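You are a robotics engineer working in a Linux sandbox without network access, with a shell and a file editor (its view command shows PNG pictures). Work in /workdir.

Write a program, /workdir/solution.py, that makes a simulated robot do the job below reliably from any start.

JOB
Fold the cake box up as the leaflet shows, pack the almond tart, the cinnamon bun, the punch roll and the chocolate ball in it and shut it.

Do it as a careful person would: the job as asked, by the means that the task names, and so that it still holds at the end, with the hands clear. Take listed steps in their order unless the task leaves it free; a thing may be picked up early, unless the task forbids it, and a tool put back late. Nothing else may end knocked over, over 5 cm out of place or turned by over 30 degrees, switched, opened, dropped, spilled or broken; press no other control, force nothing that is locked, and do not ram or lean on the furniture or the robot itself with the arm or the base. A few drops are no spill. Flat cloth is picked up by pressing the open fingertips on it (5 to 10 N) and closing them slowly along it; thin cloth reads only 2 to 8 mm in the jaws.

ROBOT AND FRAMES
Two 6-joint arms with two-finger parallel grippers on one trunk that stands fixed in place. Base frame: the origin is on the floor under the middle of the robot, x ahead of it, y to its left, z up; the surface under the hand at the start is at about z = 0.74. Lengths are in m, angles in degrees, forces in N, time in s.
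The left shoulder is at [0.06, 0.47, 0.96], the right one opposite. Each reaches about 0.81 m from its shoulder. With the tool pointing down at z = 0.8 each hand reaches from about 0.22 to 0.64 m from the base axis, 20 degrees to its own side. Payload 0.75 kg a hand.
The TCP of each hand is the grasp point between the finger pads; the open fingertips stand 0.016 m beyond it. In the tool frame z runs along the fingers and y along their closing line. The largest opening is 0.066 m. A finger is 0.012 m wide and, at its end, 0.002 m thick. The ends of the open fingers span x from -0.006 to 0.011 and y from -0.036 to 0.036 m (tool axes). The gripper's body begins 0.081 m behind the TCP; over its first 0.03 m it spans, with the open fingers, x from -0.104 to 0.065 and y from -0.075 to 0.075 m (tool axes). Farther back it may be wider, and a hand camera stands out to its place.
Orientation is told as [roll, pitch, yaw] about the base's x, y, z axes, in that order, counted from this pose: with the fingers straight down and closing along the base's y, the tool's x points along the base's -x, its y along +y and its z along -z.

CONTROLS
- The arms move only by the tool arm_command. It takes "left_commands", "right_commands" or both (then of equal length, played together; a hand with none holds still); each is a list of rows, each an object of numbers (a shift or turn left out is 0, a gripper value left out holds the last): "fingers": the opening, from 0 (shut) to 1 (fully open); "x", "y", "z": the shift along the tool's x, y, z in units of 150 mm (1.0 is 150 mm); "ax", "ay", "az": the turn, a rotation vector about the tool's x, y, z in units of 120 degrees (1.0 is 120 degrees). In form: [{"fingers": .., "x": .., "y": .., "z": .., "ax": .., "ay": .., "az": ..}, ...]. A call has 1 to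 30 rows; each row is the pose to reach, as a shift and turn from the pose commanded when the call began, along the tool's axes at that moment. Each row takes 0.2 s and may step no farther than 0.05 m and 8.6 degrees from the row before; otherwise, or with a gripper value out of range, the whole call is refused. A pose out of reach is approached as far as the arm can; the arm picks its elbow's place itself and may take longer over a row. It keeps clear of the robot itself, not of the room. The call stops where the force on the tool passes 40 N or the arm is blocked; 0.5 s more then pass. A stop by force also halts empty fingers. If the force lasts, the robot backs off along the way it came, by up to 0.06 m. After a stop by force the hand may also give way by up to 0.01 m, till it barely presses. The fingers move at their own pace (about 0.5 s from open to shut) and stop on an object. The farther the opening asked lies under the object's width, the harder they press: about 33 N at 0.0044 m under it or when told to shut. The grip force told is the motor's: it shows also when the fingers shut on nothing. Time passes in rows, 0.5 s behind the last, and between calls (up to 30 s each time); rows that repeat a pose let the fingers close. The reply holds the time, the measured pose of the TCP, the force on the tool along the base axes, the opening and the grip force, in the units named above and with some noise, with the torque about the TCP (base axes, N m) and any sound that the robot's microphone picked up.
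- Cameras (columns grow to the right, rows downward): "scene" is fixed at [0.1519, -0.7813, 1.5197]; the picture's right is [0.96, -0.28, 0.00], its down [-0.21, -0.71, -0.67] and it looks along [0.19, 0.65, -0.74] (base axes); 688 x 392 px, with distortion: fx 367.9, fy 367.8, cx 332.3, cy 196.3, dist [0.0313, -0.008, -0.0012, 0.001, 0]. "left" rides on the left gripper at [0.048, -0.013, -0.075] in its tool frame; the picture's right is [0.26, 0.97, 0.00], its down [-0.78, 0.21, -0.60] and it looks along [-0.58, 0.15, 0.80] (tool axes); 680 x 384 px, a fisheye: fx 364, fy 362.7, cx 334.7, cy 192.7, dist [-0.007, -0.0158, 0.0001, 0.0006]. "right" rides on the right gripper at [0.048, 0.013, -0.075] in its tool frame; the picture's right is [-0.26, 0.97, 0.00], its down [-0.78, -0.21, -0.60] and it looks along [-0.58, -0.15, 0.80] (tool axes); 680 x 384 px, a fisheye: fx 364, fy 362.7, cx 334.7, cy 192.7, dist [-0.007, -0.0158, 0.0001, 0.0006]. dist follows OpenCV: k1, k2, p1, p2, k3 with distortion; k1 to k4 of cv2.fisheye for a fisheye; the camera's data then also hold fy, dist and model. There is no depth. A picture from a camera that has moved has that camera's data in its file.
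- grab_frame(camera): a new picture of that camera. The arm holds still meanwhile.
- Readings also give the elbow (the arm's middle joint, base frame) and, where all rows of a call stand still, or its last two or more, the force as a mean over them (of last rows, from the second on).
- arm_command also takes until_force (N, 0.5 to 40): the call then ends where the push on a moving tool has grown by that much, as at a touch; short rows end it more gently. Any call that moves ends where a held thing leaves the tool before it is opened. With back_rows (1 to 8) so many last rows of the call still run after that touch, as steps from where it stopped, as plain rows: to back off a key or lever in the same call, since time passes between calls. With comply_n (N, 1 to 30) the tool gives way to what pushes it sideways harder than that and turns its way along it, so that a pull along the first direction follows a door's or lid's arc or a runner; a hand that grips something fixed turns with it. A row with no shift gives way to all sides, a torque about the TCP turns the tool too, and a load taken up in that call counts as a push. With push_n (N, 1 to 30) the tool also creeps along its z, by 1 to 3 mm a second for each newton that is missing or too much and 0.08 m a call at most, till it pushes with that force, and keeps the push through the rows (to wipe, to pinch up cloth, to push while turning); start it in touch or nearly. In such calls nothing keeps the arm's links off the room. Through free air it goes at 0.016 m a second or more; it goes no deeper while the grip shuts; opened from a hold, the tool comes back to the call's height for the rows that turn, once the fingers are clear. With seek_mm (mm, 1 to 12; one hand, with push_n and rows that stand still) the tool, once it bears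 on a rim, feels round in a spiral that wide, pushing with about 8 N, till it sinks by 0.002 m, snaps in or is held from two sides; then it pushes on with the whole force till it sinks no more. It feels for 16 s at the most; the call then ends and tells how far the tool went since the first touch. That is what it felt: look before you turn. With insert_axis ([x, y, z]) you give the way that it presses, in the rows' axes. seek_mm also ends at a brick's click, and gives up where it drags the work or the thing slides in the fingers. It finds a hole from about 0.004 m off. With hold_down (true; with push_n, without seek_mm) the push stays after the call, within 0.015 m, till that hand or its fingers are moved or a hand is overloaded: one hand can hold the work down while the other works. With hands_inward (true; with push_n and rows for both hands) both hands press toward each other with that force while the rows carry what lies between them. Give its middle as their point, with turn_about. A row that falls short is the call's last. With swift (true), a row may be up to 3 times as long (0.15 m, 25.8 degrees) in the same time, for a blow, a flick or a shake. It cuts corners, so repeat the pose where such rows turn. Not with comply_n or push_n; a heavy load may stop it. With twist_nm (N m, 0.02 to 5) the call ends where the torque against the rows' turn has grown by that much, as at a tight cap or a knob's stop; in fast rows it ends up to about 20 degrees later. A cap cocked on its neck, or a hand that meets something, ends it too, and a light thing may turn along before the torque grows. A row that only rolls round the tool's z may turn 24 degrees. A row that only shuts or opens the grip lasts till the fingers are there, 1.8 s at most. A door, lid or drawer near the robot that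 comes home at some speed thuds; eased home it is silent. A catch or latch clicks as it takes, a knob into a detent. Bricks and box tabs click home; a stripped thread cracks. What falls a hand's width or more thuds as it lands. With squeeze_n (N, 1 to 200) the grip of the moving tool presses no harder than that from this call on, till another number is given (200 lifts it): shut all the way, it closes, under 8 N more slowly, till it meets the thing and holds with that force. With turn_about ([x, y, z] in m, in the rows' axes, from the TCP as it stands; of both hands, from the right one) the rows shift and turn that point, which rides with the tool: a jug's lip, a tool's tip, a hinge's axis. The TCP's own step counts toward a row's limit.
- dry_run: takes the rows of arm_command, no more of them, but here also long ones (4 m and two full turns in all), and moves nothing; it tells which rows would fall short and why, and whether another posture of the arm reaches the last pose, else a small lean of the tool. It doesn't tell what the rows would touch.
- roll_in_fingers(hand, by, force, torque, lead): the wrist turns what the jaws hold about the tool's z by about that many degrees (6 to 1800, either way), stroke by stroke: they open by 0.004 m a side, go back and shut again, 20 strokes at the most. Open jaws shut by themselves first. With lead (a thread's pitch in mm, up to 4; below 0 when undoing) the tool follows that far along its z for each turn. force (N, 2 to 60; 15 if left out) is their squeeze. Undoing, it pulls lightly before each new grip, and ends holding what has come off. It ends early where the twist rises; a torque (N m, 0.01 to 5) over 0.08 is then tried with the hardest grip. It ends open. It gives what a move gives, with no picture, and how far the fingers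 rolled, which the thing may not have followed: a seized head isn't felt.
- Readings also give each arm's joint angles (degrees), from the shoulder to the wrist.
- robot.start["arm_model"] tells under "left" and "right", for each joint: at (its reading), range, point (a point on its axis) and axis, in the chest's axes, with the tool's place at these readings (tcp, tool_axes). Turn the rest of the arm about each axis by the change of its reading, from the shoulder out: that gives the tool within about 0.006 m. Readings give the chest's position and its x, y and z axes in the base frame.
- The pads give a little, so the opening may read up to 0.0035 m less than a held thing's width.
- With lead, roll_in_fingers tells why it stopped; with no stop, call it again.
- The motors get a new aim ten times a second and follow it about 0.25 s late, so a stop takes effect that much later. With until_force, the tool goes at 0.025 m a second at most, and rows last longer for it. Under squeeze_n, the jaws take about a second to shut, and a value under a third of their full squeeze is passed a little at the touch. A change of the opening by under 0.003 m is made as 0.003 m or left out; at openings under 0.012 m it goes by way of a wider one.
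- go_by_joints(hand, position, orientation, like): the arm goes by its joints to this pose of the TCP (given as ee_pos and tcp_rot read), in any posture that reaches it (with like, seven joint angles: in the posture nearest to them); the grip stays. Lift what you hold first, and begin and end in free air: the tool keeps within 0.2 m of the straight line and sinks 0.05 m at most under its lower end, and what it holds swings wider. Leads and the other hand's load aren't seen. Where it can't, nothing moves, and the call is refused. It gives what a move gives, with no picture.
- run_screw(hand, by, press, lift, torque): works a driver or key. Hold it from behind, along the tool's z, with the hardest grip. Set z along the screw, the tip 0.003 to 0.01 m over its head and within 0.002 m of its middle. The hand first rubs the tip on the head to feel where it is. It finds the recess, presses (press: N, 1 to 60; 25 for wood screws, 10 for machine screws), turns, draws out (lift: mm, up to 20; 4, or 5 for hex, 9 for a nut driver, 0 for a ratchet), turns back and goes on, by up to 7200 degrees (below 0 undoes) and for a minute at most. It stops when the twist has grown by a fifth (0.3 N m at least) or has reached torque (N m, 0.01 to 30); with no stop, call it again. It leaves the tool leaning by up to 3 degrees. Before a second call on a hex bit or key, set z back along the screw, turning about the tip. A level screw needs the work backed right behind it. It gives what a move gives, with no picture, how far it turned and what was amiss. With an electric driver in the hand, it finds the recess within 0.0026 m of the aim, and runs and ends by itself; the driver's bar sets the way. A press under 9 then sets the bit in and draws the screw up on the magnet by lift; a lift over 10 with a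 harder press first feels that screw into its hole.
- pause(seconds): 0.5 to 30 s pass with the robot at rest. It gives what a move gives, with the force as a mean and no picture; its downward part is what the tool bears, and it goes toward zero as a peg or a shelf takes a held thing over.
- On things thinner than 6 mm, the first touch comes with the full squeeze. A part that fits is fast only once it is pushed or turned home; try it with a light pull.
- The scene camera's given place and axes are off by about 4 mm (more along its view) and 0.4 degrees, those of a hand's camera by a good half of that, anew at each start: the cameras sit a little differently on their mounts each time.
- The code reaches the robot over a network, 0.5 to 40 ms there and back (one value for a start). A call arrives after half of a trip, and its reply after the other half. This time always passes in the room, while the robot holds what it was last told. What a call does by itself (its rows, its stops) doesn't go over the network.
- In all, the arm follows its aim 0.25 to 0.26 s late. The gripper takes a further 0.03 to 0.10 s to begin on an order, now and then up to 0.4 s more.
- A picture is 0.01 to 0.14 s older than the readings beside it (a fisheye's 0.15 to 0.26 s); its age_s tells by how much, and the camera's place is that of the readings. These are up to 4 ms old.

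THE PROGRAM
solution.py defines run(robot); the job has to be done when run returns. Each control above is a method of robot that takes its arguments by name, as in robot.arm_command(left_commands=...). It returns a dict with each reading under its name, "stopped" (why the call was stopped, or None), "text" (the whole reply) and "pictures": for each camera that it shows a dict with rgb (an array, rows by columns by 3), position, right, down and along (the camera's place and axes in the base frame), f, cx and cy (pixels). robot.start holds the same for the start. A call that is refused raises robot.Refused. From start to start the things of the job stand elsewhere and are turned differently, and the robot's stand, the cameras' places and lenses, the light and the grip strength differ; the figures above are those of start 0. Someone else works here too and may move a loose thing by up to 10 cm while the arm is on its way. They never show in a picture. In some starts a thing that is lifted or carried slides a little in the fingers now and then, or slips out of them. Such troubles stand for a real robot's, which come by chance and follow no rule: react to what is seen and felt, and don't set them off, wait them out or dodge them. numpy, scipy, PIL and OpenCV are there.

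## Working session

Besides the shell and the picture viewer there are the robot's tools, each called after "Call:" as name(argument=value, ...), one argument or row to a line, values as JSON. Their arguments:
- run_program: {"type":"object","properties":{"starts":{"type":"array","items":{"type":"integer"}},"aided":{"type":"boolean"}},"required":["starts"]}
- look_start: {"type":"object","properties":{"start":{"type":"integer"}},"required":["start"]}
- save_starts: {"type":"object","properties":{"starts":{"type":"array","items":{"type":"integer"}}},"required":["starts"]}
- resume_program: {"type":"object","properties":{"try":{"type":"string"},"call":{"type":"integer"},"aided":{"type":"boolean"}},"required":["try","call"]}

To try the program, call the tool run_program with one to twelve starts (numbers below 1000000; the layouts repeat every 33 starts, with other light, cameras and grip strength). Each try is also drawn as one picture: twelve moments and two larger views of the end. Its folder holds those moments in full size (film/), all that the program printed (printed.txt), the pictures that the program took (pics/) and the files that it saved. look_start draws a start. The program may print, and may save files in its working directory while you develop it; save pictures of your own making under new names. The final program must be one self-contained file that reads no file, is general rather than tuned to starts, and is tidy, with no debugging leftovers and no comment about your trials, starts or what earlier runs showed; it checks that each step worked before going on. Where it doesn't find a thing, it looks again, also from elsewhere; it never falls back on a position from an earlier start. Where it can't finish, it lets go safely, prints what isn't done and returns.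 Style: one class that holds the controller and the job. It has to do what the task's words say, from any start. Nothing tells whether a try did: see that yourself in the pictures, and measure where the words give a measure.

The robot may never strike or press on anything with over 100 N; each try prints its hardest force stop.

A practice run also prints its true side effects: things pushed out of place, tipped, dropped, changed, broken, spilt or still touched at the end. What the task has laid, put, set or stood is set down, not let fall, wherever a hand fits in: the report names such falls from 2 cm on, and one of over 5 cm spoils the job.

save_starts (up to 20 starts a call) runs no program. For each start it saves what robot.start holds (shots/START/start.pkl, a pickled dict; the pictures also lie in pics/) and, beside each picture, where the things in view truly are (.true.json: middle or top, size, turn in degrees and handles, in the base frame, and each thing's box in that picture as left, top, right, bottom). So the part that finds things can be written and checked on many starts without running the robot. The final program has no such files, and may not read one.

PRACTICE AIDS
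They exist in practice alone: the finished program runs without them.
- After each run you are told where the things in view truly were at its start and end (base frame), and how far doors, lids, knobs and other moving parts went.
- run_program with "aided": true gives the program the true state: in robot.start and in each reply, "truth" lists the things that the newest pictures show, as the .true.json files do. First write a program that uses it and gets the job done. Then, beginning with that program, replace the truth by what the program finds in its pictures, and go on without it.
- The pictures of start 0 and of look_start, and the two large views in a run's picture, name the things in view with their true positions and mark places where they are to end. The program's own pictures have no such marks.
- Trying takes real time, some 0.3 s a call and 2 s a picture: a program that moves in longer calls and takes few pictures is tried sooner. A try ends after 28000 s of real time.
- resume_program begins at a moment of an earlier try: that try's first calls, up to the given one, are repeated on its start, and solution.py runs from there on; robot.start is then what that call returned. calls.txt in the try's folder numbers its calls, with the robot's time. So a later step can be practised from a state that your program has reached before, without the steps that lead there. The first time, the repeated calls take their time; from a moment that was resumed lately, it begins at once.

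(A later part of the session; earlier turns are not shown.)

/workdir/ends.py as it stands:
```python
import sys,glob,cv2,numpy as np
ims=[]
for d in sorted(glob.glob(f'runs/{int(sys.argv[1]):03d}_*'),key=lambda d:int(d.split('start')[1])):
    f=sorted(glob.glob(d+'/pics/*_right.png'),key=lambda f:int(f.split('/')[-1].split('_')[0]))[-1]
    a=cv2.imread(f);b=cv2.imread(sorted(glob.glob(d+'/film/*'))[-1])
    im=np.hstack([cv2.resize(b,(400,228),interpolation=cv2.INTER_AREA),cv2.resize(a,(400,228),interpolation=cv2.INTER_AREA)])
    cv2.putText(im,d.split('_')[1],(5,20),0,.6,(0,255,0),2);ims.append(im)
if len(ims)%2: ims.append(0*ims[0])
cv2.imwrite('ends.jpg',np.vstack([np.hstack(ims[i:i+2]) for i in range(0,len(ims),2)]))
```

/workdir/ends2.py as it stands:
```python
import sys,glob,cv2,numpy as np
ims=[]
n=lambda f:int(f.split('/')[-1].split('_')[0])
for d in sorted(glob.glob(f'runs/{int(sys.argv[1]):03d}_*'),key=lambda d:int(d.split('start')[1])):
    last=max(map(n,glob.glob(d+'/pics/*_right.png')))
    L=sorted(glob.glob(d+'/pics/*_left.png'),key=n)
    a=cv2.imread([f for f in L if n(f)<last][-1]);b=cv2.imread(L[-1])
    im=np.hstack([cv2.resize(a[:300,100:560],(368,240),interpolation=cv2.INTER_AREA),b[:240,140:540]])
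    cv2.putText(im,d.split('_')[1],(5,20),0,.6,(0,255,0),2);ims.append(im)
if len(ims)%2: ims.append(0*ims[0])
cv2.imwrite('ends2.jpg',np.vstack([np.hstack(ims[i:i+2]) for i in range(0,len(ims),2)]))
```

```bash
cd /workdir && for d in runs/110_*; do echo "$d: $(cat $d/printed.txt | head -5)"; done; python3 ends2.py 110; python3 ends.py 110; head -5 runs/110_start241/calls.txt; awk '{print $3}' runs/110_start241/calls.txt | sort | uniq -c | sort -rn | head;  awk '{print $2}' runs/110_start241/calls.txt | sort | uniq -c | sort -rn | head
```

```text
runs/110_start241: 
runs/110_start242: 
runs/110_start243: 
runs/110_start244: 
runs/110_start245: 
runs/110_start246: 
runs/110_start247: 
runs/110_start248: 
runs/110_start249: 
runs/110_start250: 
runs/110_start251: 
runs/110_start294: 
1 0.0 s grab_frame
2 1.6 s go_by_joints
3 2.8 s go_by_joints
4 3.8 s pause
5 3.8 s grab_frame
   1426 s
      7 97.5
      7 97.2
      7 96.5
      7 75.8
      7 1404.0
      7 120.2
      7 119.5
      6 97.3
      6 97.0
      6 96.9
```

View /workdir/ends2.jpg

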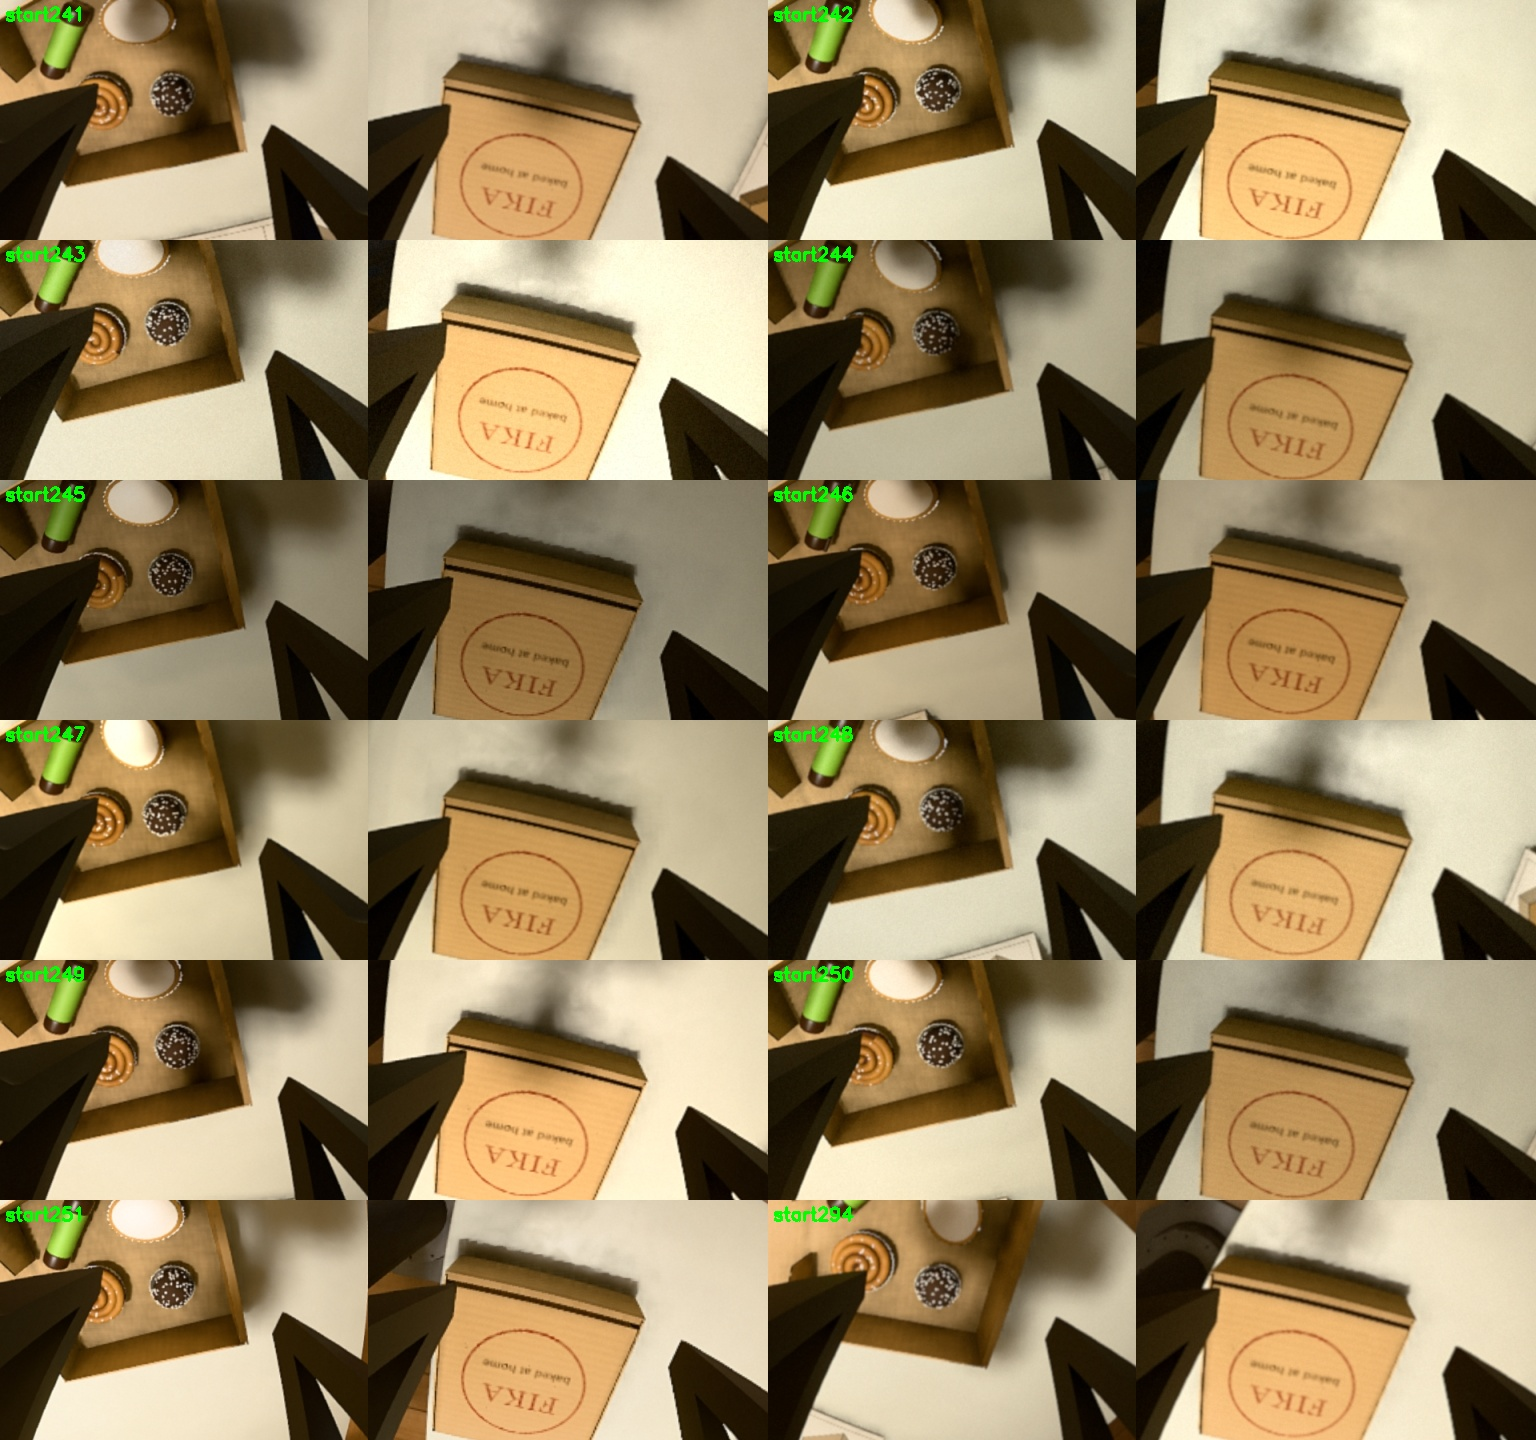

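View /workdir/ends.jpg

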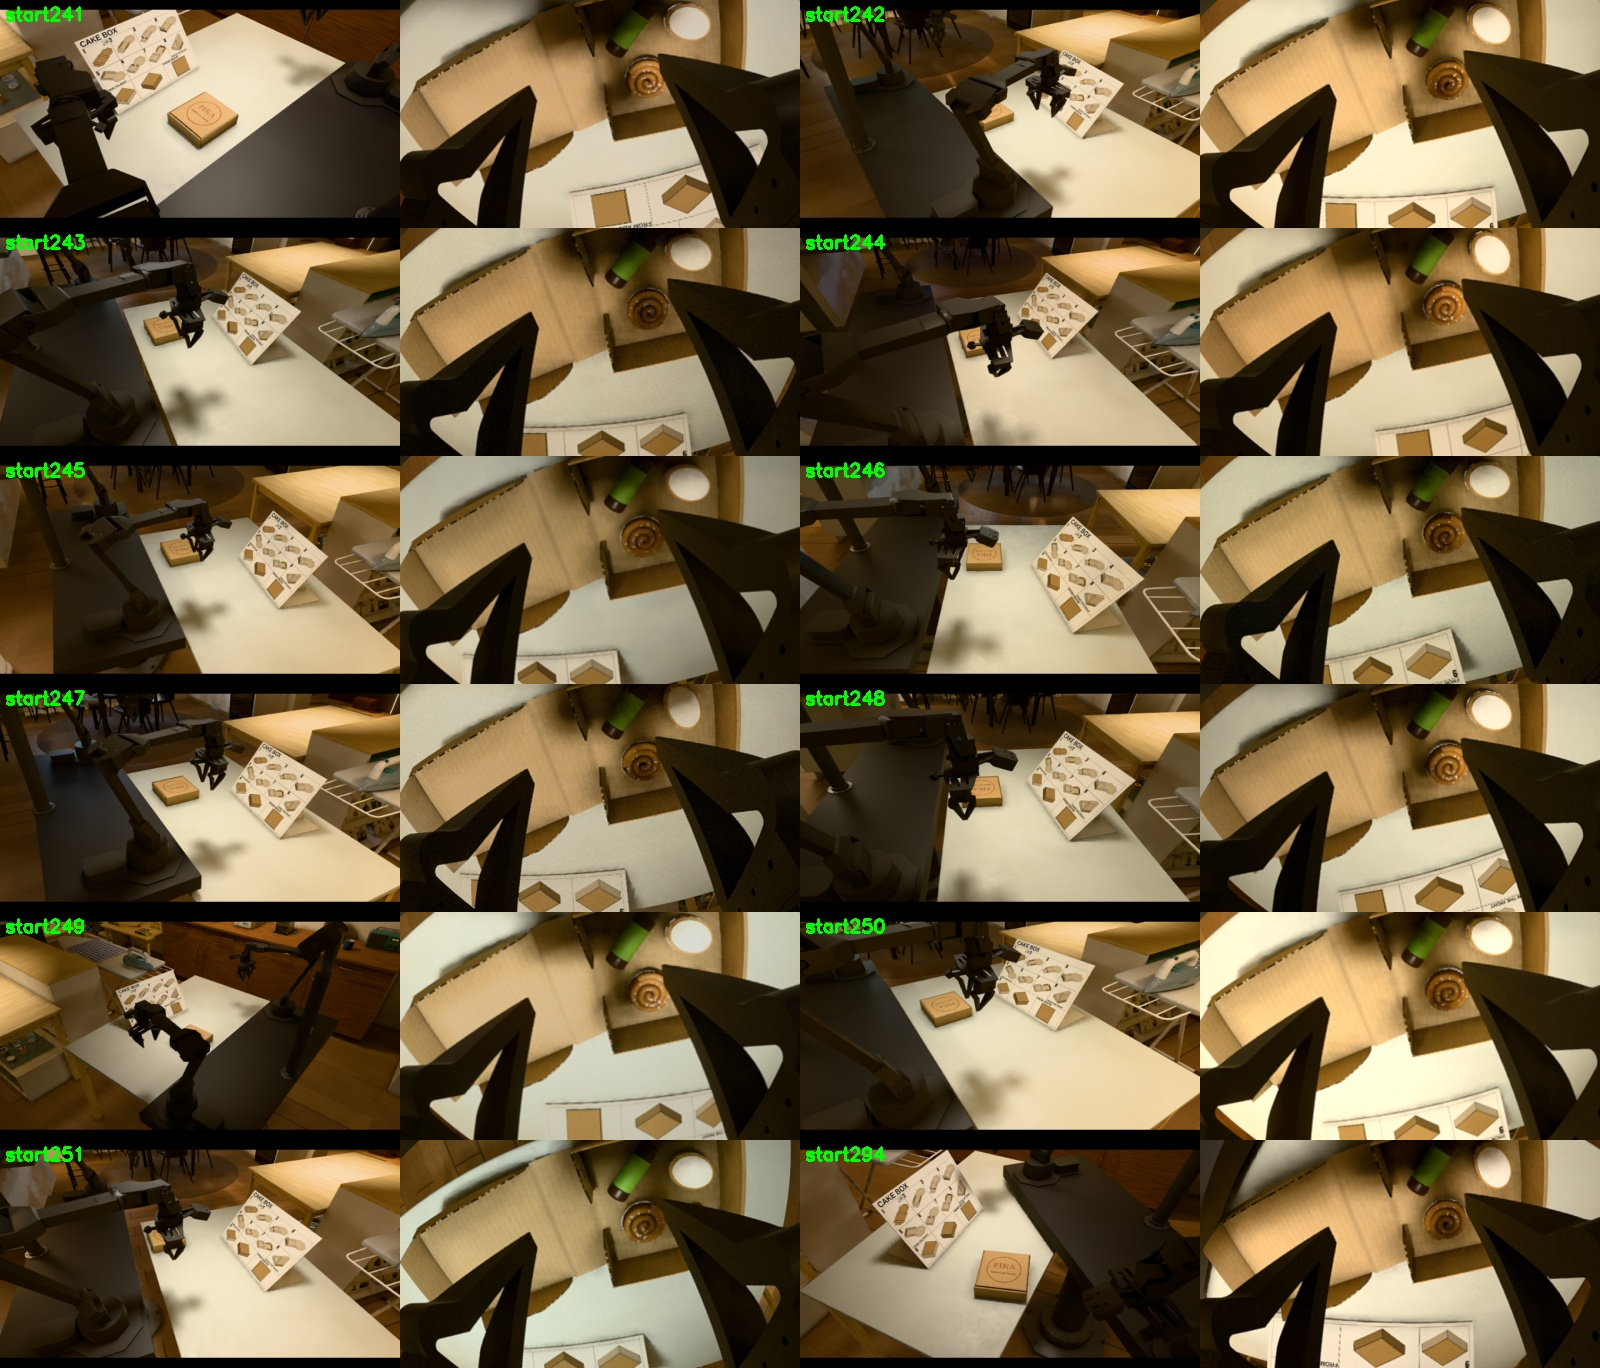

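```bash
cd /workdir && for d in runs/109_* runs/110_*; do echo "$d: $(awk '{print $4}' $d/calls.txt | sort | uniq -c | sort -rn | tr '\n' ' ' | tr -s ' ')"; done; awk '$4=="dry_run"{b=int($2/20)*20; c[b]++} END{for(k in c) print k, c[k]}' runs/110_start241/calls.txt | sort -n | tr '\n' ';'; grep -v -E "^[0-9]+ [0-9.]+ s [a-z_]+$" runs/110_start241/calls.txt | head
```

```text
runs/109_start202:  742 arm_command 170 go_by_joints 113 pause 113 grab_frame 19 dry_run 
runs/109_start203:  720 arm_command 170 go_by_joints 109 pause 109 grab_frame 21 dry_run 
runs/109_start204:  745 arm_command 176 go_by_joints 114 pause 114 grab_frame 20 dry_run 
runs/109_start205:  696 arm_command 165 go_by_joints 103 pause 103 grab_frame 21 dry_run 
runs/109_start206:  704 arm_command 159 go_by_joints 99 pause 99 grab_frame 18 dry_run 
runs/109_start207:  703 arm_command 169 go_by_joints 109 pause 109 grab_frame 10 dry_run 
runs/109_start231:  686 arm_command 165 go_by_joints 106 pause 106 grab_frame 37 dry_run 
runs/109_start232:  688 arm_command 171 go_by_joints 108 pause 108 grab_frame 31 dry_run 
runs/109_start254:  766 arm_command 176 go_by_joints 114 pause 114 grab_frame 
runs/109_start261:  747 arm_command 174 go_by_joints 111 pause 111 grab_frame 15 dry_run 
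runs/109_start266:  811 arm_command 186 go_by_joints 119 pause 119 grab_frame 24 dry_run 
runs/109_start267:  765 arm_command 178 go_by_joints 114 pause 114 grab_frame 
runs/110_start241:  711 arm_command 316 dry_run 175 go_by_joints 112 pause 112 grab_frame 
runs/110_start242:  702 arm_command 170 go_by_joints 108 pause 108 grab_frame 10 dry_run 
runs/110_start243:  722 arm_command 167 go_by_joints 106 pause 106 grab_frame 21 dry_run 
runs/110_start244:  691 arm_command 163 go_by_joints 103 pause 103 grab_frame 6 dry_run 
runs/110_start245:  712 arm_command 173 go_by_joints 110 pause 110 grab_frame 11 dry_run 
runs/110_start246:  757 arm_command 172 go_by_joints 110 pause 110 grab_frame 
runs/110_start247:  666 arm_command 159 go_by_joints 99 pause 99 grab_frame 21 dry_run 
runs/110_start248:  682 arm_command 222 go_by_joints 147 pause 147 grab_frame 16 dry_run 
runs/110_start249:  698 arm_command 170 go_by_joints 105 pause 105 grab_frame 39 dry_run 
runs/110_start250:  704 arm_command 167 go_by_joints 104 pause 104 grab_frame 49 dry_run 
runs/110_start251:  740 arm_command 167 go_by_joints 107 pause 107 grab_frame 21 dry_run 
runs/110_start294:  751 arm_command 178 go_by_joints 116 pause 116 grab_frame 9 dry_run 
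60 119;80 98;100 31;120 58;1400 10;
```

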